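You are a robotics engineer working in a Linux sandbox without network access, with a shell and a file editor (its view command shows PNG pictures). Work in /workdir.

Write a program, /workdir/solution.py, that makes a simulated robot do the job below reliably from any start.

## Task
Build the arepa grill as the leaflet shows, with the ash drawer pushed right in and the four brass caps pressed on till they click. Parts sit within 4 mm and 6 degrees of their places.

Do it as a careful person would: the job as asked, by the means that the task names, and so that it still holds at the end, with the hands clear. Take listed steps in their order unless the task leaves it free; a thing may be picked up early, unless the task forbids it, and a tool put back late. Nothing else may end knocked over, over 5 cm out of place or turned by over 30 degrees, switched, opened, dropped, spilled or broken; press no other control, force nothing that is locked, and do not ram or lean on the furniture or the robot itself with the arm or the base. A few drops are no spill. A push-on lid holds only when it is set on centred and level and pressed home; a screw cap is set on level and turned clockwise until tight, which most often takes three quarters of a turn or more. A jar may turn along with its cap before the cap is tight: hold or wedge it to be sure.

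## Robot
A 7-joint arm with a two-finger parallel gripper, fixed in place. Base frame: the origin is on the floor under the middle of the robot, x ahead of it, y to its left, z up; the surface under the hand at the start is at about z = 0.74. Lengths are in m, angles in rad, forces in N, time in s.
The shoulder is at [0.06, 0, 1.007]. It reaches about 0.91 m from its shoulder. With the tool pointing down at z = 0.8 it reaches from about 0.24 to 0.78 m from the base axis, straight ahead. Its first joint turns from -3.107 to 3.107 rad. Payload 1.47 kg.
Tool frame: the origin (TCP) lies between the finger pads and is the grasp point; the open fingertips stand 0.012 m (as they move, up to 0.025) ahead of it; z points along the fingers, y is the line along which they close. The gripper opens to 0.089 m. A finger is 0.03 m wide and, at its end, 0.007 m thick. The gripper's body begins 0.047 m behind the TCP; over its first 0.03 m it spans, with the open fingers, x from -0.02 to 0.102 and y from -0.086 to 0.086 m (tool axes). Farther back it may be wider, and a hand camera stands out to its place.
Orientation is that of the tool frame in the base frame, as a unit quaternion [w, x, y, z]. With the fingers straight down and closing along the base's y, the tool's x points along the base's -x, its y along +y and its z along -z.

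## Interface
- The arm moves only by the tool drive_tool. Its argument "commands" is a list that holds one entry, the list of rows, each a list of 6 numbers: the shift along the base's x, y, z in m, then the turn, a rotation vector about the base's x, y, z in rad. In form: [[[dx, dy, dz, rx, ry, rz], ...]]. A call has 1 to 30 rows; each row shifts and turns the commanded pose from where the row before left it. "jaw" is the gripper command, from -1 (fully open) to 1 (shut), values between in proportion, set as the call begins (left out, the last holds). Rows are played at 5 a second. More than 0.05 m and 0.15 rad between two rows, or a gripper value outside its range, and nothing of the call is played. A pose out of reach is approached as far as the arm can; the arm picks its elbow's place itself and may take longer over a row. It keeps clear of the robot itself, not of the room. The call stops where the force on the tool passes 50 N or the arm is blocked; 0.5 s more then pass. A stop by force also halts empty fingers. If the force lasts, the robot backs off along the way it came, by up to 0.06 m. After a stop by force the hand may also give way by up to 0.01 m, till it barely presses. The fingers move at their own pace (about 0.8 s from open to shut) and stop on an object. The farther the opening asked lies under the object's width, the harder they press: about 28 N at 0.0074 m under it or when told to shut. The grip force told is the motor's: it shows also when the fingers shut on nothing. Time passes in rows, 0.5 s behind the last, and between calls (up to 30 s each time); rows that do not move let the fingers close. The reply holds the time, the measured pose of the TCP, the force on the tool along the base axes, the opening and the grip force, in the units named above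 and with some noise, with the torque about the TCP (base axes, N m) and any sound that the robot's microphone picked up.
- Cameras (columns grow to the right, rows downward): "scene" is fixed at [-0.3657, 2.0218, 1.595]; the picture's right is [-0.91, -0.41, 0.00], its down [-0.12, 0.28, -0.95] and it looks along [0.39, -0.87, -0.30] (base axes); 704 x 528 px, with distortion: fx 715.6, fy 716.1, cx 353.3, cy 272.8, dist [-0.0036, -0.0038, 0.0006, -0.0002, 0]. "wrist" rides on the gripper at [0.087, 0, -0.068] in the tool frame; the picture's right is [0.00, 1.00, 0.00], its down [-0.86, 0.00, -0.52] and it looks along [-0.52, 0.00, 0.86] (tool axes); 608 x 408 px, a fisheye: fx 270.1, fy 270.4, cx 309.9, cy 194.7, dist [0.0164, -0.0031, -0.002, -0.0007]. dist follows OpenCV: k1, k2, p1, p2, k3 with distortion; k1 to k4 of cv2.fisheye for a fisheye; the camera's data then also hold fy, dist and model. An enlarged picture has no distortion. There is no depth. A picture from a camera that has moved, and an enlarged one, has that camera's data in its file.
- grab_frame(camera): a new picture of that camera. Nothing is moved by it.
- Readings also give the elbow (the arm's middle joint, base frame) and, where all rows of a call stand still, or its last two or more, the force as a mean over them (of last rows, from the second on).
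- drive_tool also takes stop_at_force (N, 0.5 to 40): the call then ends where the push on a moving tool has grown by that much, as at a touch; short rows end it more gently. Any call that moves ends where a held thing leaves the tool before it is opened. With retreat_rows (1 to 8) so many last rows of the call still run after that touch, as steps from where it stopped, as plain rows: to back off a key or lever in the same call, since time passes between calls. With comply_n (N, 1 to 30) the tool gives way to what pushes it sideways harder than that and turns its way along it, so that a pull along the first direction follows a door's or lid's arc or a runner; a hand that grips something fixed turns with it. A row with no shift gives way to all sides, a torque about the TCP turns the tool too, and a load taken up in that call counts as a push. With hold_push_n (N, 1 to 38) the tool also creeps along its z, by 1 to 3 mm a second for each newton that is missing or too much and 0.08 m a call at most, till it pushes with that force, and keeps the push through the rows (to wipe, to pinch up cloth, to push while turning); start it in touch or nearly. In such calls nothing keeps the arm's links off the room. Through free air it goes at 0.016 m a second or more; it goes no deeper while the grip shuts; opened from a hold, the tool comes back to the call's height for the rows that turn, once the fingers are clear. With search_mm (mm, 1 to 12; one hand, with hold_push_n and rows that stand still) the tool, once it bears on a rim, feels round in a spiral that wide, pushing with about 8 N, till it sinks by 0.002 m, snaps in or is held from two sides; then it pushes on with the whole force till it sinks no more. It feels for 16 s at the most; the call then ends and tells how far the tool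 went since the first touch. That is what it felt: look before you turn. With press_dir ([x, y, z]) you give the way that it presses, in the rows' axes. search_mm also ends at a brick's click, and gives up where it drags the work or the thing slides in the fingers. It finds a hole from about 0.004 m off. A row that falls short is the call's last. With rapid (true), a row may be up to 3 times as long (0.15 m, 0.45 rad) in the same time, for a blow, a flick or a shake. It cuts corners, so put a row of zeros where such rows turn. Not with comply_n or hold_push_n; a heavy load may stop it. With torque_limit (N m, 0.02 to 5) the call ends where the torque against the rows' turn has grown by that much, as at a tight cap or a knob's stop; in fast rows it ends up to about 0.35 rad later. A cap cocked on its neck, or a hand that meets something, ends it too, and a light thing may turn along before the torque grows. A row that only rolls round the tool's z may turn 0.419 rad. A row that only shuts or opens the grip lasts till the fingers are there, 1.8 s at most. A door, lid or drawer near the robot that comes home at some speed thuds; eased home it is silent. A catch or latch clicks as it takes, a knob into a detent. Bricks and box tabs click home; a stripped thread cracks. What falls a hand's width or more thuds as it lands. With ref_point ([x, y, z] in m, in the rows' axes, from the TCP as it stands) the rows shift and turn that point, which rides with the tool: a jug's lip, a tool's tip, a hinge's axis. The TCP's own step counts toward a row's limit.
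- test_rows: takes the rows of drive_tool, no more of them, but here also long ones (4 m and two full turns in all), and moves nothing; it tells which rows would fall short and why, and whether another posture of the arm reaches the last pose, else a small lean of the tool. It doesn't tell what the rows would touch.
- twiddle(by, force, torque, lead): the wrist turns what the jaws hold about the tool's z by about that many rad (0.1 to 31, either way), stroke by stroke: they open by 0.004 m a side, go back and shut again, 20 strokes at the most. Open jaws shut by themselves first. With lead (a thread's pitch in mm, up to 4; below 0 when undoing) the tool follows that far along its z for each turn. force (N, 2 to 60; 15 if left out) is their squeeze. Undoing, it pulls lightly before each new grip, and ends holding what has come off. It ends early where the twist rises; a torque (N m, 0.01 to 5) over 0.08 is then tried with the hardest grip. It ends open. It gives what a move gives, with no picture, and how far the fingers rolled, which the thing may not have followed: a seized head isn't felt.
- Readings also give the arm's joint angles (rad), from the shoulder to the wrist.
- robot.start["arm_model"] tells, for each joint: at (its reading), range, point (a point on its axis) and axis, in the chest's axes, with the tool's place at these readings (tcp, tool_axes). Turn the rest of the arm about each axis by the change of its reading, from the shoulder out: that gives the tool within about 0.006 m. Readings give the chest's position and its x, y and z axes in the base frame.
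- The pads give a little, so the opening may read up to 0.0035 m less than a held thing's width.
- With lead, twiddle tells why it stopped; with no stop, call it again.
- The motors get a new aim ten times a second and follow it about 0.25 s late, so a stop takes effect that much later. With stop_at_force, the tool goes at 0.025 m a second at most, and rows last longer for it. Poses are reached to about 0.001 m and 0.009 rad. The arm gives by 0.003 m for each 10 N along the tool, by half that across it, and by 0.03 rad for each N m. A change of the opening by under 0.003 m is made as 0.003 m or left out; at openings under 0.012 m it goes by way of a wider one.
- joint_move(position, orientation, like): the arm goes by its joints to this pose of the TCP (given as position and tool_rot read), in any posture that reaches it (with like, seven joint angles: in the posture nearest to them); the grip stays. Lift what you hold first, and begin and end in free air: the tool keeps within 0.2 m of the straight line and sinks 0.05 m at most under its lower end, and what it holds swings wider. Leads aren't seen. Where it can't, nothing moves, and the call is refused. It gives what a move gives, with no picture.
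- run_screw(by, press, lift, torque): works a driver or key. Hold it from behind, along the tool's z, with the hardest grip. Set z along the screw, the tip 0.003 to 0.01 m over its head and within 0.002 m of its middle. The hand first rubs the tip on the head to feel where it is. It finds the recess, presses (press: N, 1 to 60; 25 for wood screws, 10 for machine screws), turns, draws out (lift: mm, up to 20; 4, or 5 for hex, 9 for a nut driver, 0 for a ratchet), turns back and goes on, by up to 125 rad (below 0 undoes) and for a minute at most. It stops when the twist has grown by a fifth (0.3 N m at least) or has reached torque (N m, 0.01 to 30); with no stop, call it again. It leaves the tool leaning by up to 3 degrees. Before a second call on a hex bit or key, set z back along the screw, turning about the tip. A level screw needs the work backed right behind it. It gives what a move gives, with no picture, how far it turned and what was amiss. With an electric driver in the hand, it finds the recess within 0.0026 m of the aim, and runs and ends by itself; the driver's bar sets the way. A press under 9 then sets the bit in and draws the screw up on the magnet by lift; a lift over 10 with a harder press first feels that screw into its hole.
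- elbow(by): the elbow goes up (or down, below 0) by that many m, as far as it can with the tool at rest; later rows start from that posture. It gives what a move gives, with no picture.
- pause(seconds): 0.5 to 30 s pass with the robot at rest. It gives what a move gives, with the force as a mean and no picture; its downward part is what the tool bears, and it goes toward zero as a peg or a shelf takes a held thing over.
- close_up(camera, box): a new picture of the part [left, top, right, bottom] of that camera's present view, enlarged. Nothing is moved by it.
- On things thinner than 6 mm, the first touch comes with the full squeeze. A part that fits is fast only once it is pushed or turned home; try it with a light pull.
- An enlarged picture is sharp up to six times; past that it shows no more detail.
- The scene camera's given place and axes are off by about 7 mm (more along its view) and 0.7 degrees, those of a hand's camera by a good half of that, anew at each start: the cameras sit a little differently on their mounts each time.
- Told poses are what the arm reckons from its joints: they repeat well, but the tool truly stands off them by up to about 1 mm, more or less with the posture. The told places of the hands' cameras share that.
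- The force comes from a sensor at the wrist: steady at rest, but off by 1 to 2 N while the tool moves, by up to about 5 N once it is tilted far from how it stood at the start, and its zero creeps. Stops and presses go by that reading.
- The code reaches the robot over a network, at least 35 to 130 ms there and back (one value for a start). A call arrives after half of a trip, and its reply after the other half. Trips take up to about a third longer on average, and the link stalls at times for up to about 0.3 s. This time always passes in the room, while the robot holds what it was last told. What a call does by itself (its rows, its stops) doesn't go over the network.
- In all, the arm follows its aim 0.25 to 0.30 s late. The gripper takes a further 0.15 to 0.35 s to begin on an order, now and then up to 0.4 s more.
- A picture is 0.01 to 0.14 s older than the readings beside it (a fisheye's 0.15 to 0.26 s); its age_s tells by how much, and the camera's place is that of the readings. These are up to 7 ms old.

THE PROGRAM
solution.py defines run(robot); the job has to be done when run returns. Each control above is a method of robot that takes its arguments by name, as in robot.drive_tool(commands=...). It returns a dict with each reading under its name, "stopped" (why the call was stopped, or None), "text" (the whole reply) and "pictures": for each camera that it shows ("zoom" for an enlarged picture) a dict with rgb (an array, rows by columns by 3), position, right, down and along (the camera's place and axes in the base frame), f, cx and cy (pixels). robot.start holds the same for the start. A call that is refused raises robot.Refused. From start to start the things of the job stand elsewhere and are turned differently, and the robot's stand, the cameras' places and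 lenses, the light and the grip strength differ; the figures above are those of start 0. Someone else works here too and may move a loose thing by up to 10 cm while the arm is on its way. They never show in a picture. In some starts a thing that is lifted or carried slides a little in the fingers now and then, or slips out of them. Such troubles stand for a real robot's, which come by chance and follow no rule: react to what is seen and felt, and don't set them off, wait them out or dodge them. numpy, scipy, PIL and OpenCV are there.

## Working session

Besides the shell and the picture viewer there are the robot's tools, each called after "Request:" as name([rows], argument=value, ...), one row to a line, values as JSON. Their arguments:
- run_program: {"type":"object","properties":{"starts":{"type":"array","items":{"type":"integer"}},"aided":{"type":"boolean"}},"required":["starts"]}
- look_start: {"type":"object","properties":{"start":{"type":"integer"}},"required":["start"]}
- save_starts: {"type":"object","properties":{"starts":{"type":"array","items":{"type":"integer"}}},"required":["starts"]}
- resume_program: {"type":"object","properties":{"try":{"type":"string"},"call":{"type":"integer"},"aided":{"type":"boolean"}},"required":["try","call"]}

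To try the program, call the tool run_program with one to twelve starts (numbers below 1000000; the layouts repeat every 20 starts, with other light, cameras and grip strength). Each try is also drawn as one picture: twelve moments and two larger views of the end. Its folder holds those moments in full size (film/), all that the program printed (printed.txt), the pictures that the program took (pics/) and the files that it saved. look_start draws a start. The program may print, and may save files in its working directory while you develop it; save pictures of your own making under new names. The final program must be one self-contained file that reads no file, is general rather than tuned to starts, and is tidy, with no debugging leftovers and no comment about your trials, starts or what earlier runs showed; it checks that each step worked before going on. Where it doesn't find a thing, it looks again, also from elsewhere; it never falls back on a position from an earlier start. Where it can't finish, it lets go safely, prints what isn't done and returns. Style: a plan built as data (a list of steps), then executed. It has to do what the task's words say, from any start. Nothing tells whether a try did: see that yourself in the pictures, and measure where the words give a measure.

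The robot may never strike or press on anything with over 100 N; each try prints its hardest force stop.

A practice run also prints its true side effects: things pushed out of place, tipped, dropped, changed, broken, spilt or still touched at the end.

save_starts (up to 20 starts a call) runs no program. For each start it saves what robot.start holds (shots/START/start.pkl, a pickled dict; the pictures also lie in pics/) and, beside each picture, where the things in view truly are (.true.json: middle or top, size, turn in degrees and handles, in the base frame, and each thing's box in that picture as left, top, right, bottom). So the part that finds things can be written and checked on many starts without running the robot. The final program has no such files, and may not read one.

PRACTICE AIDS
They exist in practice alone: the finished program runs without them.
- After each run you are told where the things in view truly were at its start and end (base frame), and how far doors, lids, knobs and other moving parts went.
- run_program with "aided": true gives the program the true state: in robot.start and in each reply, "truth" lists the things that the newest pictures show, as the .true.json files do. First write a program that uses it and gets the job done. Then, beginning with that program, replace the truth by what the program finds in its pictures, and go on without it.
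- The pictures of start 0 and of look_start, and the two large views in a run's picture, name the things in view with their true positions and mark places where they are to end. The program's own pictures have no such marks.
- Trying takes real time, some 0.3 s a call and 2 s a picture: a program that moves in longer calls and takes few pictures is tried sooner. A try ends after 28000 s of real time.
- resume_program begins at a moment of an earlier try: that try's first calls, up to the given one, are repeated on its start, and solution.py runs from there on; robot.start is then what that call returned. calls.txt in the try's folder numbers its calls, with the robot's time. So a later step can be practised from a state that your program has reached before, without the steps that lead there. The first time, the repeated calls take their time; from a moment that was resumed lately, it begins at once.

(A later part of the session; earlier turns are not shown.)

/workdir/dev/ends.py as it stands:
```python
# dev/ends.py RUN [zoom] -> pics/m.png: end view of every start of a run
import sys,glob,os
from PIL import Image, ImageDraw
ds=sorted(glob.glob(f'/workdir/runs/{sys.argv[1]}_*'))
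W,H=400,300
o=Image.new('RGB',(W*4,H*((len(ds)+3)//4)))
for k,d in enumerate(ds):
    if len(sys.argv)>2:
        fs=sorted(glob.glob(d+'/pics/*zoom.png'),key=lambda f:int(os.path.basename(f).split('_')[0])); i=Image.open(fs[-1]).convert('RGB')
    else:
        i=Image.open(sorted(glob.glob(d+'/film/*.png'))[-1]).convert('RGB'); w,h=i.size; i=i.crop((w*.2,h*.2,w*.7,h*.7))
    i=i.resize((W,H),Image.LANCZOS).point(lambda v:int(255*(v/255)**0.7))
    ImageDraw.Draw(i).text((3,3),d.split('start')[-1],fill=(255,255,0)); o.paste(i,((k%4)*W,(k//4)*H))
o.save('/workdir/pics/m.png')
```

Request:
run_program(starts=[372,373,374,375,376,377,378,379,380,381,382,383])

```text
start 372: the program ran to its end; ended at 1013 s after 498 calls; force stops 0; side effects: none; picture: runs/041_start372/film.png
truly, at the start (base frame, m): grill base middle [0.531, -0.077, 0.757], turned -135.0 degrees; grooved corner post middle [0.385, 0.29, 0.813], turned -90.0 degrees; grooved corner post middle [0.385, 0.236, 0.813], turned -90.0 degrees; grooved corner post middle [0.385, 0.182, 0.813], turned -90.0 degrees; grooved corner post middle [0.385, 0.128, 0.813], turned -90.0 degrees; notched side panel middle [0.639, 0.215, 0.797], turned -90.0 degrees; ledged end panel middle [0.534, 0.215, 0.797], turned -90.0 degrees; notched side panel middle [0.589, 0.215, 0.797], turned -90.0 degrees; ledged end panel middle [0.481, 0.215, 0.797], turned -90.0 degrees; ash drawer middle [0.674, -0.531, 0.749], turned 55.0 degrees; charcoal grate middle [0.565, -0.315, 0.762], turned 0.0 degrees; grill bar middle [0.349, -0.468, 0.765], turned 0.0 degrees; grill bar middle [0.377, -0.468, 0.765], turned 0.0 degrees; grill bar middle [0.403, -0.468, 0.765], turned 0.0 degrees; grill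 bar middle [0.431, -0.468, 0.765], turned 0.0 degrees; grill bar middle [0.459, -0.468, 0.765], turned 0.0 degrees
truly, at the end (base frame, m): grill base middle [0.565, -0.086, 0.757], turned -77.0 degrees; grooved corner post middle [0.521, -0.205, 0.815], turned -77.0 degrees; grooved corner post middle [0.472, 0.0, 0.815], turned -77.0 degrees; grooved corner post middle [0.658, -0.172, 0.816], turned -77.0 degrees; grooved corner post middle [0.609, 0.033, 0.816], turned -77.0 degrees; notched side panel middle [0.497, -0.102, 0.821], turned 103.0 degrees; ledged end panel middle [0.59, -0.188, 0.821], turned -166.0 degrees; notched side panel middle [0.634, -0.069, 0.821], turned 103.0 degrees; ledged end panel middle [0.541, 0.017, 0.821], turned -167.0 degrees; ash drawer middle [0.549, -0.089, 0.761], turned -77.0 degrees; charcoal grate middle [0.566, -0.085, 0.828], turned 104.0 degrees; grill bar middle [0.548, -0.013, 0.863], turned 103.0 degrees; grill bar middle [0.555, -0.042, 0.863], turned 103.0 degrees; grill bar middle [0.562, -0.071, 0.863], turned 104.0 degrees; grill bar middle [0.569, -0.1, 0.863], turned 104.0 degrees; grill bar middle [0.576, -0.129, 0.863], turned 103.0 degrees

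start 373: the program ran to its end; ended at 1244 s after 613 calls; force stops 0; side effects: none; picture: runs/041_start373/film.png
truly, at the start (base frame, m): grill base middle [0.66, -0.035, 0.757], turned 167.0 degrees; grooved corner post middle [0.535, 0.34, 0.813], turned -90.0 degrees; grooved corner post middle [0.535, 0.286, 0.813], turned -90.0 degrees; grooved corner post middle [0.535, 0.232, 0.813], turned -90.0 degrees; grooved corner post middle [0.535, 0.178, 0.813], turned -90.0 degrees; notched side panel middle [0.789, 0.265, 0.797], turned -90.0 degrees; ledged end panel middle [0.684, 0.265, 0.797], turned -90.0 degrees; notched side panel middle [0.739, 0.265, 0.797], turned -90.0 degrees; ledged end panel middle [0.631, 0.265, 0.797], turned -90.0 degrees; ash drawer middle [0.777, -0.49, 0.749], turned 123.0 degrees; charcoal grate middle [0.727, -0.242, 0.762], turned -1.0 degrees; grill bar middle [0.499, -0.418, 0.765], turned 0.0 degrees; grill bar middle [0.527, -0.418, 0.765], turned 0.0 degrees; grill bar middle [0.553, -0.418, 0.765], turned 0.0 degrees; grill bar middle [0.581, -0.418, 0.765], turned 0.0 degrees; grill bar middle [0.609, -0.418, 0.765], turned 0.0 degrees
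truly, at the end (base frame, m): grill base middle [0.588, -0.036, 0.757], turned -70.0 degrees; grooved corner post middle [0.559, -0.158, 0.815], turned 110.0 degrees; grooved corner post middle [0.486, 0.039, 0.815], turned -70.0 degrees; grooved corner post middle [0.69, -0.11, 0.816], turned -70.0 degrees; grooved corner post middle [0.617, 0.087, 0.815], turned -70.0 degrees; notched side panel middle [0.522, -0.06, 0.821], turned -70.0 degrees; ledged end panel middle [0.625, -0.134, 0.821], turned -159.0 degrees; notched side panel middle [0.654, -0.012, 0.821], turned 110.0 degrees; ledged end panel middle [0.552, 0.063, 0.821], turned -160.0 degrees; ash drawer middle [0.573, -0.042, 0.761], turned -70.0 degrees; charcoal grate middle [0.59, -0.035, 0.828], turned 110.0 degrees; grill bar middle [0.562, 0.034, 0.863], turned 110.0 degrees; grill bar middle [0.573, 0.006, 0.863], turned 110.0 degrees; grill bar middle [0.583, -0.021, 0.863], turned -70.0 degrees; grill bar middle [0.594, -0.05, 0.863], turned 110.0 degrees; grill bar middle [0.604, -0.077, 0.863], turned 110.0 degrees
post 4 of 4: the part slipped out
post 4 of 4: the part slipped out
bar 3 of 6: the part slipped out

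start 374: the program ran to its end; ended at 1041 s after 515 calls; force stops 0; side effects: none; picture: runs/041_start374/film.png
truly, at the start (base frame, m): grill base middle [0.53, -0.059, 0.757], turned -89.0 degrees; grooved corner post middle [0.385, 0.29, 0.813], turned -90.0 degrees; grooved corner post middle [0.385, 0.236, 0.813], turned -90.0 degrees; grooved corner post middle [0.385, 0.182, 0.813], turned -90.0 degrees; grooved corner post middle [0.385, 0.128, 0.813], turned -90.0 degrees; notched side panel middle [0.639, 0.215, 0.797], turned -90.0 degrees; ledged end panel middle [0.534, 0.215, 0.797], turned -90.0 degrees; notched side panel middle [0.589, 0.215, 0.797], turned -90.0 degrees; ledged end panel middle [0.481, 0.215, 0.797], turned -90.0 degrees; ash drawer middle [0.757, -0.491, 0.749], turned -21.0 degrees; charcoal grate middle [0.571, -0.301, 0.762], turned 7.0 degrees; grill bar middle [0.349, -0.468, 0.765], turned 0.0 degrees; grill bar middle [0.377, -0.468, 0.765], turned 0.0 degrees; grill bar middle [0.403, -0.468, 0.765], turned 0.0 degrees; grill bar middle [0.431, -0.468, 0.765], turned 0.0 degrees; grill bar middle [0.459, -0.468, 0.765], turned 0.0 degrees
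truly, at the end (base frame, m): grill base middle [0.573, -0.076, 0.757], turned -77.0 degrees; grooved corner post middle [0.529, -0.194, 0.815], turned -77.0 degrees; grooved corner post middle [0.482, 0.01, 0.815], turned -77.0 degrees; grooved corner post middle [0.666, -0.163, 0.816], turned -77.0 degrees; grooved corner post middle [0.619, 0.042, 0.816], turned -77.0 degrees; notched side panel middle [0.505, -0.092, 0.821], turned 103.0 degrees; ledged end panel middle [0.598, -0.179, 0.821], turned -167.0 degrees; notched side panel middle [0.643, -0.061, 0.821], turned 103.0 degrees; ledged end panel middle [0.551, 0.026, 0.821], turned -167.0 degrees; ash drawer middle [0.558, -0.08, 0.761], turned -77.0 degrees; charcoal grate middle [0.575, -0.076, 0.828], turned 103.0 degrees; grill bar middle [0.558, -0.004, 0.863], turned 103.0 degrees; grill bar middle [0.565, -0.033, 0.863], turned 103.0 degrees; grill bar middle [0.572, -0.062, 0.863], turned 103.0 degrees; grill bar middle [0.578, -0.091, 0.863], turned 103.0 degrees; grill bar middle [0.585, -0.12, 0.863], turned 103.0 degrees

start 375: the program ran to its end; ended at 972 s after 498 calls; force stops 0; side effects: none; picture: runs/041_start375/film.png
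truly, at the start (base frame, m): grill base middle [0.688, 0.083, 0.757], turned -167.0 degrees; grooved corner post middle [0.535, 0.44, 0.813], turned -90.0 degrees; grooved corner post middle [0.535, 0.386, 0.813], turned -90.0 degrees; grooved corner post middle [0.535, 0.332, 0.813], turned -90.0 degrees; grooved corner post middle [0.535, 0.278, 0.813], turned -90.0 degrees; notched side panel middle [0.789, 0.365, 0.797], turned -90.0 degrees; ledged end panel middle [0.684, 0.365, 0.797], turned -90.0 degrees; notched side panel middle [0.739, 0.365, 0.797], turned -90.0 degrees; ledged end panel middle [0.631, 0.365, 0.797], turned -90.0 degrees; ash drawer middle [0.808, -0.439, 0.749], turned 167.0 degrees; charcoal grate middle [0.735, -0.137, 0.762], turned 14.0 degrees; grill bar middle [0.499, -0.318, 0.765], turned 0.0 degrees; grill bar middle [0.527, -0.318, 0.765], turned 0.0 degrees; grill bar middle [0.553, -0.318, 0.765], turned 0.0 degrees; grill bar middle [0.581, -0.318, 0.765], turned 0.0 degrees; grill bar middle [0.609, -0.318, 0.765], turned 0.0 degrees
truly, at the end (base frame, m): grill base middle [0.577, 0.058, 0.757], turned -109.0 degrees; grooved corner post middle [0.477, -0.019, 0.815], turned -109.0 degrees; grooved corner post middle [0.545, 0.18, 0.815], turned -109.0 degrees; grooved corner post middle [0.61, -0.064, 0.816], turned -109.0 degrees; grooved corner post middle [0.677, 0.135, 0.815], turned -109.0 degrees; notched side panel middle [0.511, 0.08, 0.821], turned 71.0 degrees; ledged end panel middle [0.544, -0.042, 0.821], turned 161.0 degrees; notched side panel middle [0.644, 0.036, 0.821], turned -109.0 degrees; ledged end panel middle [0.612, 0.157, 0.821], turned 161.0 degrees; ash drawer middle [0.562, 0.063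, 0.761], turned -109.0 degrees; charcoal grate middle [0.579, 0.058, 0.828], turned 71.0 degrees; grill bar middle [0.602, 0.129, 0.863], turned 71.0 degrees; grill bar middle [0.593, 0.1, 0.863], turned 71.0 degrees; grill bar middle [0.583, 0.072, 0.863], turned 71.0 degrees; grill bar middle [0.574, 0.043, 0.863], turned 71.0 degrees; grill bar middle [0.564, 0.015, 0.863], turned 71.0 degrees

start 376: the program ran to its end; ended at 1080 s after 543 calls; force stops 0; side effects: none; picture: runs/041_start376/film.png
truly, at the start (base frame, m): grill base middle [0.519, 0.028, 0.757], turned 5.0 degrees; grooved corner post middle [0.385, 0.34, 0.813], turned -90.0 degrees; grooved corner post middle [0.385, 0.286, 0.813], turned -90.0 degrees; grooved corner post middle [0.385, 0.232, 0.813], turned -90.0 degrees; grooved corner post middle [0.385, 0.178, 0.813], turned -90.0 degrees; notched side panel middle [0.639, 0.265, 0.797], turned -90.0 degrees; ledged end panel middle [0.534, 0.265, 0.797], turned -90.0 degrees; notched side panel middle [0.589, 0.265, 0.797], turned -90.0 degrees; ledged end panel middle [0.481, 0.265, 0.797], turned -90.0 degrees; ash drawer middle [0.712, -0.455, 0.749], turned 82.0 degrees; charcoal grate middle [0.572, -0.181, 0.762], turned 22.0 degrees; grill bar middle [0.349, -0.418, 0.765], turned 0.0 degrees; grill bar middle [0.377, -0.418, 0.765], turned 0.0 degrees; grill bar middle [0.403, -0.418, 0.765], turned 0.0 degrees; grill bar middle [0.431, -0.418, 0.765], turned 0.0 degrees; grill bar middle [0.459, -0.418, 0.765], turned 0.0 degrees
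truly, at the end (base frame, m): grill base middle [0.456, -0.033, 0.757], turned -41.0 degrees; grooved corner post middle [0.49, -0.155, 0.815], turned 139.0 degrees; grooved corner post middle [0.331, -0.018, 0.815], turned -131.0 degrees; grooved corner post middle [0.582, -0.049, 0.815], turned -131.0 degrees; grooved corner post middle [0.422, 0.088, 0.815], turned -41.0 degrees; notched side panel middle [0.411, -0.087, 0.821], turned 139.0 degrees; ledged end panel middle [0.536, -0.102, 0.821], turned -130.0 degrees; notched side panel middle [0.502, 0.019, 0.821], turned 139.0 degrees; ledged end panel middle [0.376, 0.035, 0.821], turned -131.0 degrees; ash drawer middle [0.446, -0.046, 0.761], turned -41.0 degrees; charcoal grate middle [0.457, -0.034, 0.828], turned 140.0 degrees; grill bar middle [0.399, 0.015, 0.863], turned 140.0 degrees; grill bar middle [0.422, -0.005, 0.863], turned 140.0 degrees; grill bar middle [0.446, -0.024, 0.863], turned 139.0 degrees; grill bar middle [0.468, -0.044, 0.863], turned 140.0 degrees; grill bar middle [0.491, -0.063, 0.863], turned 139.0 degrees

start 377: the program ran to its end; ended at 973 s after 502 calls; force stops 0; side effects: none; picture: runs/041_start377/film.png
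truly, at the start (base frame, m): grill base middle [0.591, 0.014, 0.757], turned -19.0 degrees; grooved corner post middle [0.435, 0.34, 0.813], turned -90.0 degrees; grooved corner post middle [0.435, 0.286, 0.813], turned -90.0 degrees; grooved corner post middle [0.435, 0.232, 0.813], turned -90.0 degrees; grooved corner post middle [0.435, 0.178, 0.813], turned -90.0 degrees; notched side panel middle [0.689, 0.265, 0.797], turned -90.0 degrees; ledged end panel middle [0.584, 0.265, 0.797], turned -90.0 degrees; notched side panel middle [0.639, 0.265, 0.797], turned -90.0 degrees; ledged end panel middle [0.531, 0.265, 0.797], turned -90.0 degrees; ash drawer middle [0.69, -0.388, 0.749], turned -80.0 degrees; charcoal grate middle [0.635, -0.193, 0.762], turned 1.0 degrees; grill bar middle [0.399, -0.418, 0.765], turned 0.0 degrees; grill bar middle [0.427, -0.418, 0.765], turned 0.0 degrees; grill bar middle [0.453, -0.418, 0.765], turned 0.0 degrees; grill bar middle [0.481, -0.418, 0.765], turned 0.0 degrees; grill bar middle [0.509, -0.418, 0.765], turned 0.0 degrees
truly, at the end (base frame, m): grill base middle [0.559, -0.025, 0.757], turned -54.0 degrees; grooved corner post middle [0.565, -0.151, 0.816], turned -144.0 degrees; grooved corner post middle [0.44, 0.018, 0.815], turned -54.0 degrees; grooved corner post middle [0.678, -0.068, 0.816], turned -54.0 degrees; grooved corner post middle [0.553, 0.102, 0.816], turned -53.0 degrees; notched side panel middle [0.503, -0.067, 0.821], turned 126.0 degrees; ledged end panel middle [0.622, -0.109, 0.821], turned -143.0 degrees; notched side panel middle [0.616, 0.017, 0.821], turned 126.0 degrees; ledged end panel middle [0.496, 0.06, 0.821], turned -144.0 degrees; ash drawer middle [0.545, -0.034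, 0.761], turned -54.0 degrees; charcoal grate middle [0.56, -0.025, 0.828], turned 126.0 degrees; grill bar middle [0.514, 0.035, 0.863], turned 126.0 degrees; grill bar middle [0.533, 0.012, 0.863], turned 126.0 degrees; grill bar middle [0.55, -0.012, 0.863], turned 126.0 degrees; grill bar middle [0.569, -0.036, 0.863], turned 126.0 degrees; grill bar middle [0.585, -0.061, 0.863], turned 126.0 degrees

start 378: the program ran to its end; ended at 1146 s after 604 calls; force stops 0; side effects: none; picture: runs/041_start378/film.png
truly, at the start (base frame, m): grill base middle [0.704, -0.039, 0.757], turned 106.0 degrees; grooved corner post middle [0.535, 0.34, 0.813], turned -90.0 degrees; grooved corner post middle [0.535, 0.286, 0.813], turned -90.0 degrees; grooved corner post middle [0.535, 0.232, 0.813], turned -90.0 degrees; grooved corner post middle [0.535, 0.178, 0.813], turned -90.0 degrees; notched side panel middle [0.789, 0.265, 0.797], turned -90.0 degrees; ledged end panel middle [0.684, 0.265, 0.797], turned -90.0 degrees; notched side panel middle [0.739, 0.265, 0.797], turned -90.0 degrees; ledged end panel middle [0.631, 0.265, 0.797], turned -90.0 degrees; ash drawer middle [0.808, -0.428, 0.749], turned -97.0 degrees; charcoal grate middle [0.699, -0.258, 0.762], turned -1.0 degrees; grill bar middle [0.499, -0.418, 0.765], turned 0.0 degrees; grill bar middle [0.527, -0.418, 0.765], turned 0.0 degrees; grill bar middle [0.553, -0.418, 0.765], turned 0.0 degrees; grill bar middle [0.581, -0.418, 0.765], turned 0.0 degrees; grill bar middle [0.609, -0.418, 0.765], turned 0.0 degrees
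truly, at the end (base frame, m): grill base middle [0.578, -0.034, 0.757], turned -73.0 degrees; grooved corner post middle [0.543, -0.156, 0.815], turned -73.0 degrees; grooved corner post middle [0.48, 0.045, 0.815], turned -73.0 degrees; grooved corner post middle [0.677, -0.114, 0.815], turned -72.0 degrees; grooved corner post middle [0.614, 0.087, 0.816], turned -73.0 degrees; notched side panel middle [0.512, -0.056, 0.821], turned -73.0 degrees; ledged end panel middle [0.611, -0.135, 0.821], turned -162.0 degrees; notched side panel middle [0.646, -0.014, 0.821], turned 107.0 degrees; ledged end panel middle [0.548, 0.066, 0.821], turned -163.0 degrees; ash drawer middle [0.563, -0.039, 0.761], turned -73.0 degrees; charcoal grate middle [0.58, -0.035, 0.828], turned 107.0 degrees; grill bar middle [0.557, 0.036, 0.863], turned 108.0 degrees; grill bar middle [0.567, 0.008, 0.863], turned 108.0 degrees; grill bar middle [0.575, -0.021, 0.863], turned 108.0 degrees; grill bar middle [0.585, -0.049, 0.863], turned 108.0 degrees; grill bar middle [0.593, -0.078, 0.863], turned 107.0 degrees

start 379: the program ran to its end; ended at 967 s after 498 calls; force stops 1, the hardest at 50 N; side effects: none; picture: runs/041_start379/film.png
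truly, at the start (base frame, m): grill base middle [0.492, 0.022, 0.757], turned -71.0 degrees; grooved corner post middle [0.435, 0.39, 0.813], turned -90.0 degrees; grooved corner post middle [0.435, 0.336, 0.813], turned -90.0 degrees; grooved corner post middle [0.435, 0.282, 0.813], turned -90.0 degrees; grooved corner post middle [0.435, 0.228, 0.813], turned -90.0 degrees; notched side panel middle [0.689, 0.315, 0.797], turned -90.0 degrees; ledged end panel middle [0.584, 0.315, 0.797], turned -90.0 degrees; notched side panel middle [0.639, 0.315, 0.797], turned -90.0 degrees; ledged end panel middle [0.531, 0.315, 0.797], turned -90.0 degrees; ash drawer middle [0.773, -0.402, 0.749], turned 79.0 degrees; charcoal grate middle [0.605, -0.201, 0.762], turned 0.0 degrees; grill bar middle [0.399, -0.368, 0.765], turned 0.0 degrees; grill bar middle [0.427, -0.368, 0.765], turned 0.0 degrees; grill bar middle [0.453, -0.368, 0.765], turned 0.0 degrees; grill bar middle [0.481, -0.368, 0.765], turned 0.0 degrees; grill bar middle [0.509, -0.368, 0.765], turned 0.0 degrees
truly, at the end (base frame, m): grill base middle [0.514, 0.023, 0.757], turned -52.0 degrees; grooved corner post middle [0.523, -0.103, 0.815], turned 128.0 degrees; grooved corner post middle [0.394, 0.063, 0.815], turned -52.0 degrees; grooved corner post middle [0.634, -0.016, 0.816], turned -52.0 degrees; grooved corner post middle [0.505, 0.149, 0.816], turned -52.0 degrees; notched side panel middle [0.459, -0.02, 0.821], turned 128.0 degrees; ledged end panel middle [0.579, -0.059, 0.821], turned -142.0 degrees; notched side panel middle [0.57, 0.066, 0.821], turned 128.0 degrees; ledged end panel middle [0.45, 0.106, 0.821], turned -142.0 degrees; ash drawer middle [0.501, 0.013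, 0.761], turned -52.0 degrees; charcoal grate middle [0.516, 0.023, 0.828], turned 128.0 degrees; grill bar middle [0.47, 0.082, 0.863], turned 128.0 degrees; grill bar middle [0.488, 0.058, 0.863], turned 128.0 degrees; grill bar middle [0.506, 0.035, 0.863], turned 128.0 degrees; grill bar middle [0.524, 0.01, 0.863], turned 128.0 degrees; grill bar middle [0.543, -0.012, 0.863], turned 128.0 degrees

start 380: the program ran to its end; ended at 1105 s after 567 calls; force stops 0; side effects: none; picture: runs/041_start380/film.png
truly, at the start (base frame, m): grill base middle [0.522, 0.043, 0.757], turned -161.0 degrees; grooved corner post middle [0.435, 0.39, 0.813], turned -90.0 degrees; grooved corner post middle [0.435, 0.336, 0.813], turned -90.0 degrees; grooved corner post middle [0.435, 0.282, 0.813], turned -90.0 degrees; grooved corner post middle [0.435, 0.228, 0.813], turned -90.0 degrees; notched side panel middle [0.689, 0.315, 0.797], turned -90.0 degrees; ledged end panel middle [0.584, 0.315, 0.797], turned -90.0 degrees; notched side panel middle [0.639, 0.315, 0.797], turned -90.0 degrees; ledged end panel middle [0.531, 0.315, 0.797], turned -90.0 degrees; ash drawer middle [0.724, -0.5, 0.749], turned 17.0 degrees; charcoal grate middle [0.643, -0.213, 0.762], turned 1.0 degrees; grill bar middle [0.399, -0.368, 0.765], turned 0.0 degrees; grill bar middle [0.427, -0.368, 0.765], turned 0.0 degrees; grill bar middle [0.453, -0.368, 0.765], turned 0.0 degrees; grill bar middle [0.481, -0.368, 0.765], turned 0.0 degrees; grill bar middle [0.509, -0.368, 0.765], turned 0.0 degrees
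truly, at the end (base frame, m): grill base middle [0.529, 0.012, 0.757], turned -47.0 degrees; grooved corner post middle [0.55, -0.112, 0.815], turned 133.0 degrees; grooved corner post middle [0.406, 0.041, 0.815], turned -47.0 degrees; grooved corner post middle [0.652, -0.016, 0.815], turned -137.0 degrees; grooved corner post middle [0.508, 0.137, 0.816], turned -47.0 degrees; notched side panel middle [0.478, -0.037, 0.821], turned 133.0 degrees; ledged end panel middle [0.601, -0.064, 0.821], turned -136.0 degrees; notched side panel middle [0.58, 0.061, 0.821], turned 133.0 degrees; ledged end panel middle [0.457, 0.089, 0.821], turned -136.0 degrees; ash drawer middle [0.516, 0.002, 0.761], turned -47.0 degrees; charcoal grate middle [0.53, 0.013, 0.828], turned 133.0 degrees; grill bar middle [0.478, 0.067, 0.863], turned 134.0 degrees; grill bar middle [0.499, 0.045, 0.863], turned 134.0 degrees; grill bar middle [0.519, 0.024, 0.863], turned 134.0 degrees; grill bar middle [0.54, 0.002, 0.863], turned 134.0 degrees; grill bar middle [0.56, -0.02, 0.863], turned 134.0 degrees

start 381: the program ran to its end; ended at 976 s after 499 calls; force stops 0; side effects: none; picture: runs/041_start381/film.png
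truly, at the start (base frame, m): grill base middle [0.617, -0.081, 0.757], turned 103.0 degrees; grooved corner post middle [0.485, 0.29, 0.813], turned -90.0 degrees; grooved corner post middle [0.485, 0.236, 0.813], turned -90.0 degrees; grooved corner post middle [0.485, 0.182, 0.813], turned -90.0 degrees; grooved corner post middle [0.485, 0.128, 0.813], turned -90.0 degrees; notched side panel middle [0.739, 0.215, 0.797], turned -90.0 degrees; ledged end panel middle [0.634, 0.215, 0.797], turned -90.0 degrees; notched side panel middle [0.689, 0.215, 0.797], turned -90.0 degrees; ledged end panel middle [0.581, 0.215, 0.797], turned -90.0 degrees; ash drawer middle [0.747, -0.527, 0.749], turned 50.0 degrees; charcoal grate middle [0.691, -0.304, 0.762], turned 0.0 degrees; grill bar middle [0.449, -0.468, 0.765], turned 0.0 degrees; grill bar middle [0.477, -0.468, 0.765], turned 0.0 degrees; grill bar middle [0.503, -0.468, 0.765], turned 0.0 degrees; grill bar middle [0.531, -0.468, 0.765], turned 0.0 degrees; grill bar middle [0.559, -0.468, 0.765], turned 0.0 degrees
truly, at the end (base frame, m): grill base middle [0.563, -0.078, 0.757], turned -52.0 degrees; grooved corner post middle [0.572, -0.204, 0.815], turned -142.0 degrees; grooved corner post middle [0.443, -0.038, 0.815], turned -52.0 degrees; grooved corner post middle [0.683, -0.118, 0.816], turned -142.0 degrees; grooved corner post middle [0.554, 0.047, 0.815], turned -52.0 degrees; notched side panel middle [0.508, -0.122, 0.821], turned 128.0 degrees; ledged end panel middle [0.628, -0.162, 0.821], turned -142.0 degrees; notched side panel middle [0.619, -0.036, 0.821], turned 128.0 degrees; ledged end panel middle [0.499, 0.005, 0.821], turned -142.0 degrees; ash drawer middle [0.55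, -0.089, 0.761], turned -52.0 degrees; charcoal grate middle [0.563, -0.078, 0.828], turned 128.0 degrees; grill bar middle [0.517, -0.02, 0.863], turned 128.0 degrees; grill bar middle [0.537, -0.042, 0.863], turned 128.0 degrees; grill bar middle [0.555, -0.066, 0.863], turned 128.0 degrees; grill bar middle [0.573, -0.09, 0.863], turned 128.0 degrees; grill bar middle [0.592, -0.113, 0.863], turned 128.0 degrees

start 382: the program ran to its end; ended at 1155 s after 563 calls; force stops 0; side effects: none; picture: runs/041_start382/film.png
truly, at the start (base frame, m): grill base middle [0.606, -0.088, 0.757], turned 91.0 degrees; grooved corner post middle [0.385, 0.29, 0.813], turned -90.0 degrees; grooved corner post middle [0.385, 0.236, 0.813], turned -90.0 degrees; grooved corner post middle [0.385, 0.182, 0.813], turned -90.0 degrees; grooved corner post middle [0.385, 0.128, 0.813], turned -90.0 degrees; notched side panel middle [0.639, 0.215, 0.797], turned -90.0 degrees; ledged end panel middle [0.534, 0.215, 0.797], turned -90.0 degrees; notched side panel middle [0.589, 0.215, 0.797], turned -90.0 degrees; ledged end panel middle [0.481, 0.215, 0.797], turned -90.0 degrees; ash drawer middle [0.67, -0.539, 0.749], turned -152.0 degrees; charcoal grate middle [0.584, -0.309, 0.762], turned 1.0 degrees; grill bar middle [0.349, -0.468, 0.765], turned 0.0 degrees; grill bar middle [0.377, -0.468, 0.765], turned 0.0 degrees; grill bar middle [0.403, -0.468, 0.765], turned 0.0 degrees; grill bar middle [0.431, -0.468, 0.765], turned 0.0 degrees; grill bar middle [0.459, -0.468, 0.765], turned 0.0 degrees
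truly, at the end (base frame, m): grill base middle [0.571, -0.09, 0.757], turned -22.0 degrees; grooved corner post middle [0.643, -0.194, 0.815], turned -111.0 degrees; grooved corner post middle [0.448, -0.116, 0.815], turned -112.0 degrees; grooved corner post middle [0.695, -0.063, 0.815], turned -22.0 degrees; grooved corner post middle [0.5, 0.014, 0.815], turned -112.0 degrees; notched side panel middle [0.546, -0.155, 0.821], turned 158.0 degrees; ledged end panel middle [0.669, -0.129, 0.821], turned -112.0 degrees; notched side panel middle [0.598, -0.025, 0.821], turned 158.0 degrees; ledged end panel middle [0.474, -0.051, 0.821], turned -112.0 degrees; ash drawer middle [0.565, -0.104, 0.761], turned -22.0 degrees; charcoal grate middle [0.572, -0.09, 0.828], turned 159.0 degrees; grill bar middle [0.502, -0.062, 0.863], turned 158.0 degrees; grill bar middle [0.531, -0.073, 0.863], turned 158.0 degrees; grill bar middle [0.558, -0.084, 0.863], turned 158.0 degrees; grill bar middle [0.585, -0.096, 0.863], turned 158.0 degrees; grill bar middle [0.614, -0.106, 0.863], turned 158.0 degrees
base: the cap was not where it had been

start 383: the program ran to its end; ended at 1053 s after 521 calls; force stops 0; side effects: none; picture: runs/041_start383/film.png
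truly, at the start (base frame, m): grill base middle [0.566, -0.021, 0.757], turned -153.0 degrees; grooved corner post middle [0.435, 0.34, 0.813], turned -90.0 degrees; grooved corner post middle [0.435, 0.286, 0.813], turned -90.0 degrees; grooved corner post middle [0.435, 0.232, 0.813], turned -90.0 degrees; grooved corner post middle [0.435, 0.178, 0.813], turned -90.0 degrees; notched side panel middle [0.689, 0.265, 0.797], turned -90.0 degrees; ledged end panel middle [0.584, 0.265, 0.797], turned -90.0 degrees; notched side panel middle [0.639, 0.265, 0.797], turned -90.0 degrees; ledged end panel middle [0.531, 0.265, 0.797], turned -90.0 degrees; ash drawer middle [0.804, -0.43, 0.749], turned -100.0 degrees; charcoal grate middle [0.637, -0.248, 0.762], turned -8.0 degrees; grill bar middle [0.399, -0.418, 0.765], turned 0.0 degrees; grill bar middle [0.427, -0.418, 0.765], turned 0.0 degrees; grill bar middle [0.453, -0.418, 0.765], turned 0.0 degrees; grill bar middle [0.481, -0.418, 0.765], turned 0.0 degrees; grill bar middle [0.509, -0.418, 0.765], turned 0.0 degrees
truly, at the end (base frame, m): grill base middle [0.555, -0.039, 0.757], turned -65.0 degrees; grooved corner post middle [0.535, -0.164, 0.815], turned -65.0 degrees; grooved corner post middle [0.447, 0.027, 0.816], turned -65.0 degrees; grooved corner post middle [0.663, -0.105, 0.816], turned -65.0 degrees; grooved corner post middle [0.575, 0.086, 0.816], turned -65.0 degrees; notched side panel middle [0.491, -0.069, 0.821], turned 115.0 degrees; ledged end panel middle [0.599, -0.134, 0.821], turned -155.0 degrees; notched side panel middle [0.62, -0.01, 0.821], turned 115.0 degrees; ledged end panel middle [0.511, 0.057, 0.821], turned -155.0 degrees; ash drawer middle [0.541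, -0.046, 0.761], turned -65.0 degrees; charcoal grate middle [0.557, -0.039, 0.828], turned 114.0 degrees; grill bar middle [0.524, 0.028, 0.863], turned 115.0 degrees; grill bar middle [0.537, 0.001, 0.863], turned 115.0 degrees; grill bar middle [0.549, -0.026, 0.863], turned 115.0 degrees; grill bar middle [0.562, -0.053, 0.863], turned 115.0 degrees; grill bar middle [0.575, -0.08, 0.863], turned 115.0 degrees
cap 1 of 4: the fingers did not close on the part
```

```bash
cd /workdir && cmp solution.py data/final_041.py && cmp solution.py runs/041_start383/solution.py && echo same-file; grep -c "Not done" runs/041_*/printed.txt | tr '\n' ' '; echo; python dev/ends.py 041 zoom; cat > dev/m41.py <<'E'
import numpy as np
# base; 4 posts; side, end, side, end; drawer; grate; 5 bars (x y in mm, yaw)
D={
372:"565 -86 -77;521 -205 -77;472 0 -77;658 -172 -77;609 33 -77;497 -102 103;590 -188 -166;634 -69 103;541 17 -167;549 -89 -77;566 -85 104;548 -13 103;555 -42 103;562 -71 104;569 -100 104;576 -129 103",
373:"588 -36 -70;559 -158 110;486 39 -70;690 -110 -70;617 87 -70;522 -60 -70;625 -134 -159;654 -12 110;552 63 -160;573 -42 -70;590 -35 110;562 34 110;573 6 110;583 -21 -70;594 -50 110;604 -77 110",
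374:"573 -76 -77;529 -194 -77;482 10 -77;666 -163 -77;619 42 -77;505 -92 103;598 -179 -167;643 -61 103;551 26 -167;558 -80 -77;575 -76 103;558 -4 103;565 -33 103;572 -62 103;578 -91 103;585 -120 103",
375:"577 58 -109;477 -19 -109;545 180 -109;610 -64 -109;677 135 -109;511 80 71;544 -42 161;644 36 -109;612 157 161;562 63 -109;579 58 71;602 129 71;593 100 71;583 72 71;574 43 71;564 15 71",
376:"456 -33 -41;490 -155 139;331 -18 -131;582 -49 -131;422 88 -41;411 -87 139;536 -102 -130;502 19 139;376 35 -131;446 -46 -41;457 -34 140;399 15 140;422 -5 140;446 -24 139;468 -44 140;491 -63 139",
377:"559 -25 -54;565 -151 -144;440 18 -54;678 -68 -54;553 102 -53;503 -67 126;622 -109 -143;616 17 126;496 60 -144;545 -34 -54;560 -25 126;514 35 126;533 12 126;550 -12 126;569 -36 126;585 -61 126",
378:"578 -34 -73;543 -156 -73;480 45 -73;677 -114 -72;614 87 -73;512 -56 -73;611 -135 -162;646 -14 107;548 66 -163;563 -39 -73;580 -35 107;557 36 108;567 8 108;575 -21 108;585 -49 108;593 -78 107",
379:"514 23 -52;523 -103 128;394 63 -52;634 -16 -52;505 149 -52;459 -20 128;579 -59 -142;570 66 128;450 106 -142;501 13 -52;516 23 128;470 82 128;488 58 128;506 35 128;524 10 128;543 -12 128",
380:"529 12 -47;550 -112 133;406 41 -47;652 -16 -137;508 137 -47;478 -37 133;601 -64 -136;580 61 133;457 89 -136;516 2 -47;530 13 133;478 67 134;499 45 134;519 24 134;540 2 134;560 -20 134",
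381:"563 -78 -52;572 -204 -142;443 -38 -52;683 -118 -142;554 47 -52;508 -122 128;628 -162 -142;619 -36 128;499 5 -142;550 -89 -52;563 -78 128;517 -20 128;537 -42 128;555 -66 128;573 -90 128;592 -113 128",
382:"571 -90 -22;643 -194 -111;448 -116 -112;695 -63 -22;500 14 -112;546 -155 158;669 -129 -112;598 -25 158;474 -51 -112;565 -104 -22;572 -90 159;502 -62 158;531 -73 158;558 -84 158;585 -96 158;614 -106 158",
383:"555 -39 -65;535 -164 -65;447 27 -65;663 -105 -65;575 86 -65;491 -69 115;599 -134 -155;620 -10 115;511 57 -155;541 -46 -65;557 -39 114;524 28 115;537 1 115;549 -26 115;562 -53 115;575 -80 115"}
nom=np.array([[105,-70],[-105,-70],[105,70],[-105,70],[0,-70],[105,0],[0,70],[-105,0],[0,-16],[0,0],[-75,0],[-45,0],[-15,0],[15,0],[45,0]])
for k,s in D.items():
    a=np.array([[float(v) for v in r.split()] for r in s.split(';')]); b=a[0]; t=np.radians(b[2])
    l=(a[1:,:2]-b[:2])@np.array([[np.cos(t),np.sin(t)],[-np.sin(t),np.cos(t)]]).T; e=np.linalg.norm(l-nom,axis=1)
    print(k,'worst %.1f mm, drawer %.1f mm, %.0f deg'%(e.max(),e[8],np.abs((a[1:,2]-b[2]+45)%90-45).max()))
E
python dev/m41.py
```

```text
same-file
runs/041_start372/printed.txt:0 runs/041_start373/printed.txt:0 runs/041_start374/printed.txt:0 runs/041_start375/printed.txt:0 runs/041_start376/printed.txt:0 runs/041_start377/printed.txt:0 runs/041_start378/printed.txt:0 runs/041_start379/printed.txt:0 runs/041_start380/printed.txt:0 runs/041_start381/printed.txt:0 runs/041_start382/printed.txt:0 runs/041_start383/printed.txt:0 
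372 worst 1.5 mm, drawer 0.7 mm, 1 deg
373 worst 2.2 mm, drawer 0.5 mm, 1 deg
374 worst 2.5 mm, drawer 0.7 mm, 0 deg
375 worst 2.1 mm, drawer 0.2 mm, 0 deg
376 worst 1.6 mm, drawer 1.0 mm, 1 deg
377 worst 1.6 mm, drawer 1.1 mm, 1 deg
378 worst 2.7 mm, drawer 0.4 mm, 1 deg
379 worst 2.2 mm, drawer 0.4 mm, 0 deg
380 worst 1.6 mm, drawer 1.6 mm, 1 deg
381 worst 1.8 mm, drawer 1.2 mm, 0 deg
382 worst 1.7 mm, drawer 0.8 mm, 1 deg
383 worst 2.0 mm, drawer 0.6 mm, 1 deg
```

View /workdir/pics/m.png

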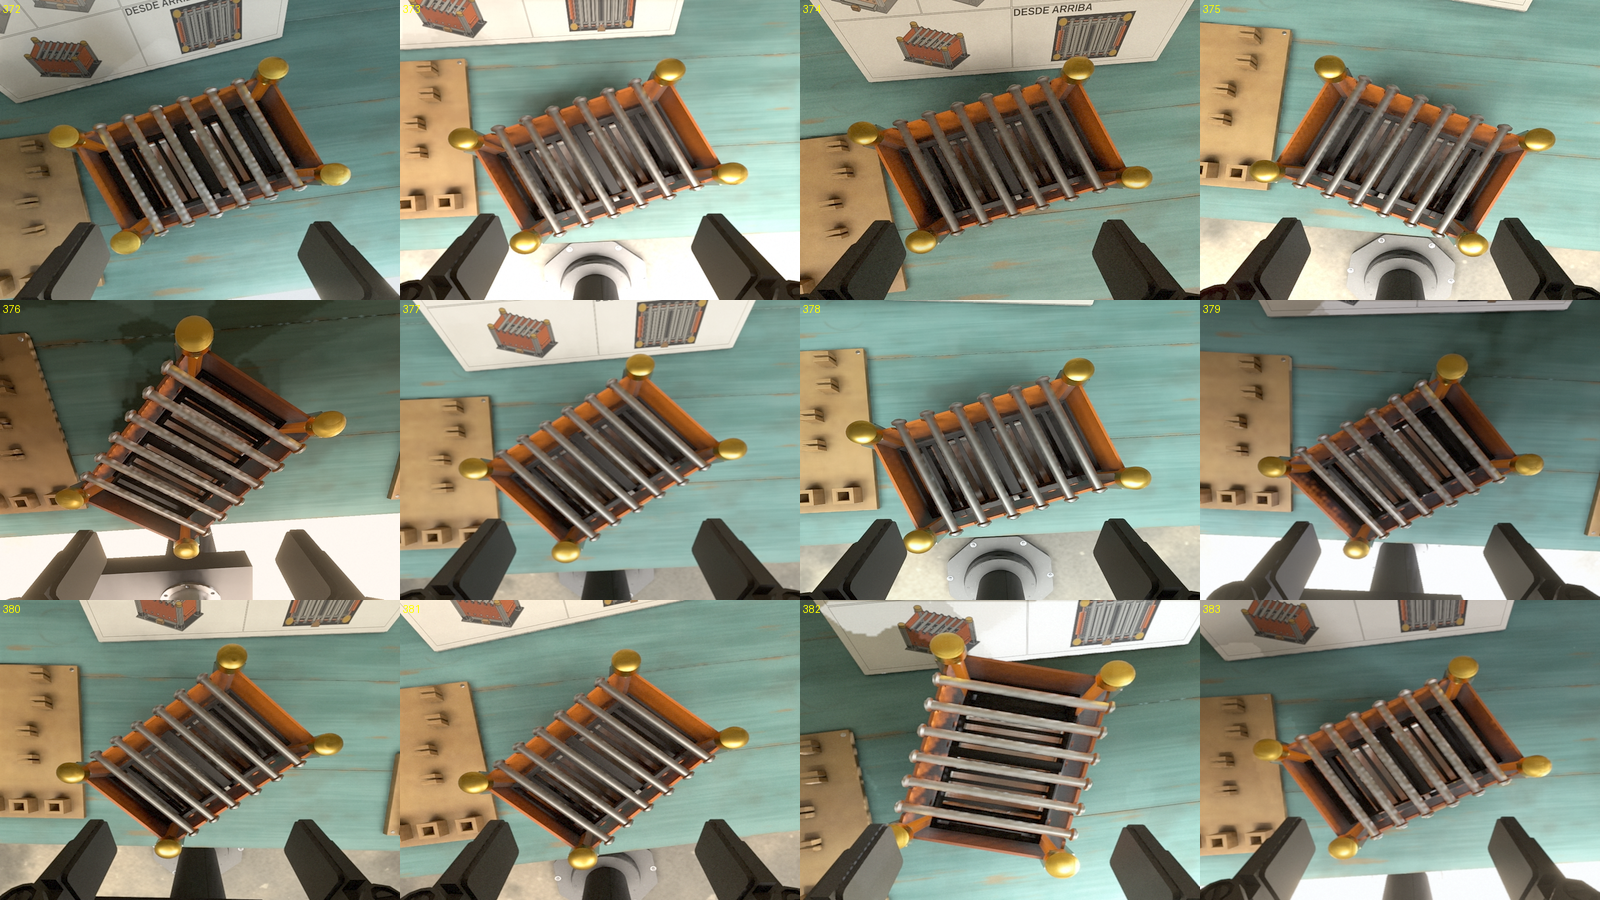

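```bash
cd /workdir && cmp solution.py data/final_041.py && echo "same as tested build" && python3 -m py_compile solution.py && wc -l solution.py && grep -n -E "open\(|pickle|truth|np\.load|imread|imwrite" solution.py | head; ls -d */ | head -50
```

```text
same as tested build
2476 solution.py
__pycache__/
data/
dev/
pics/
runs/
shots/
src/
start0/
```

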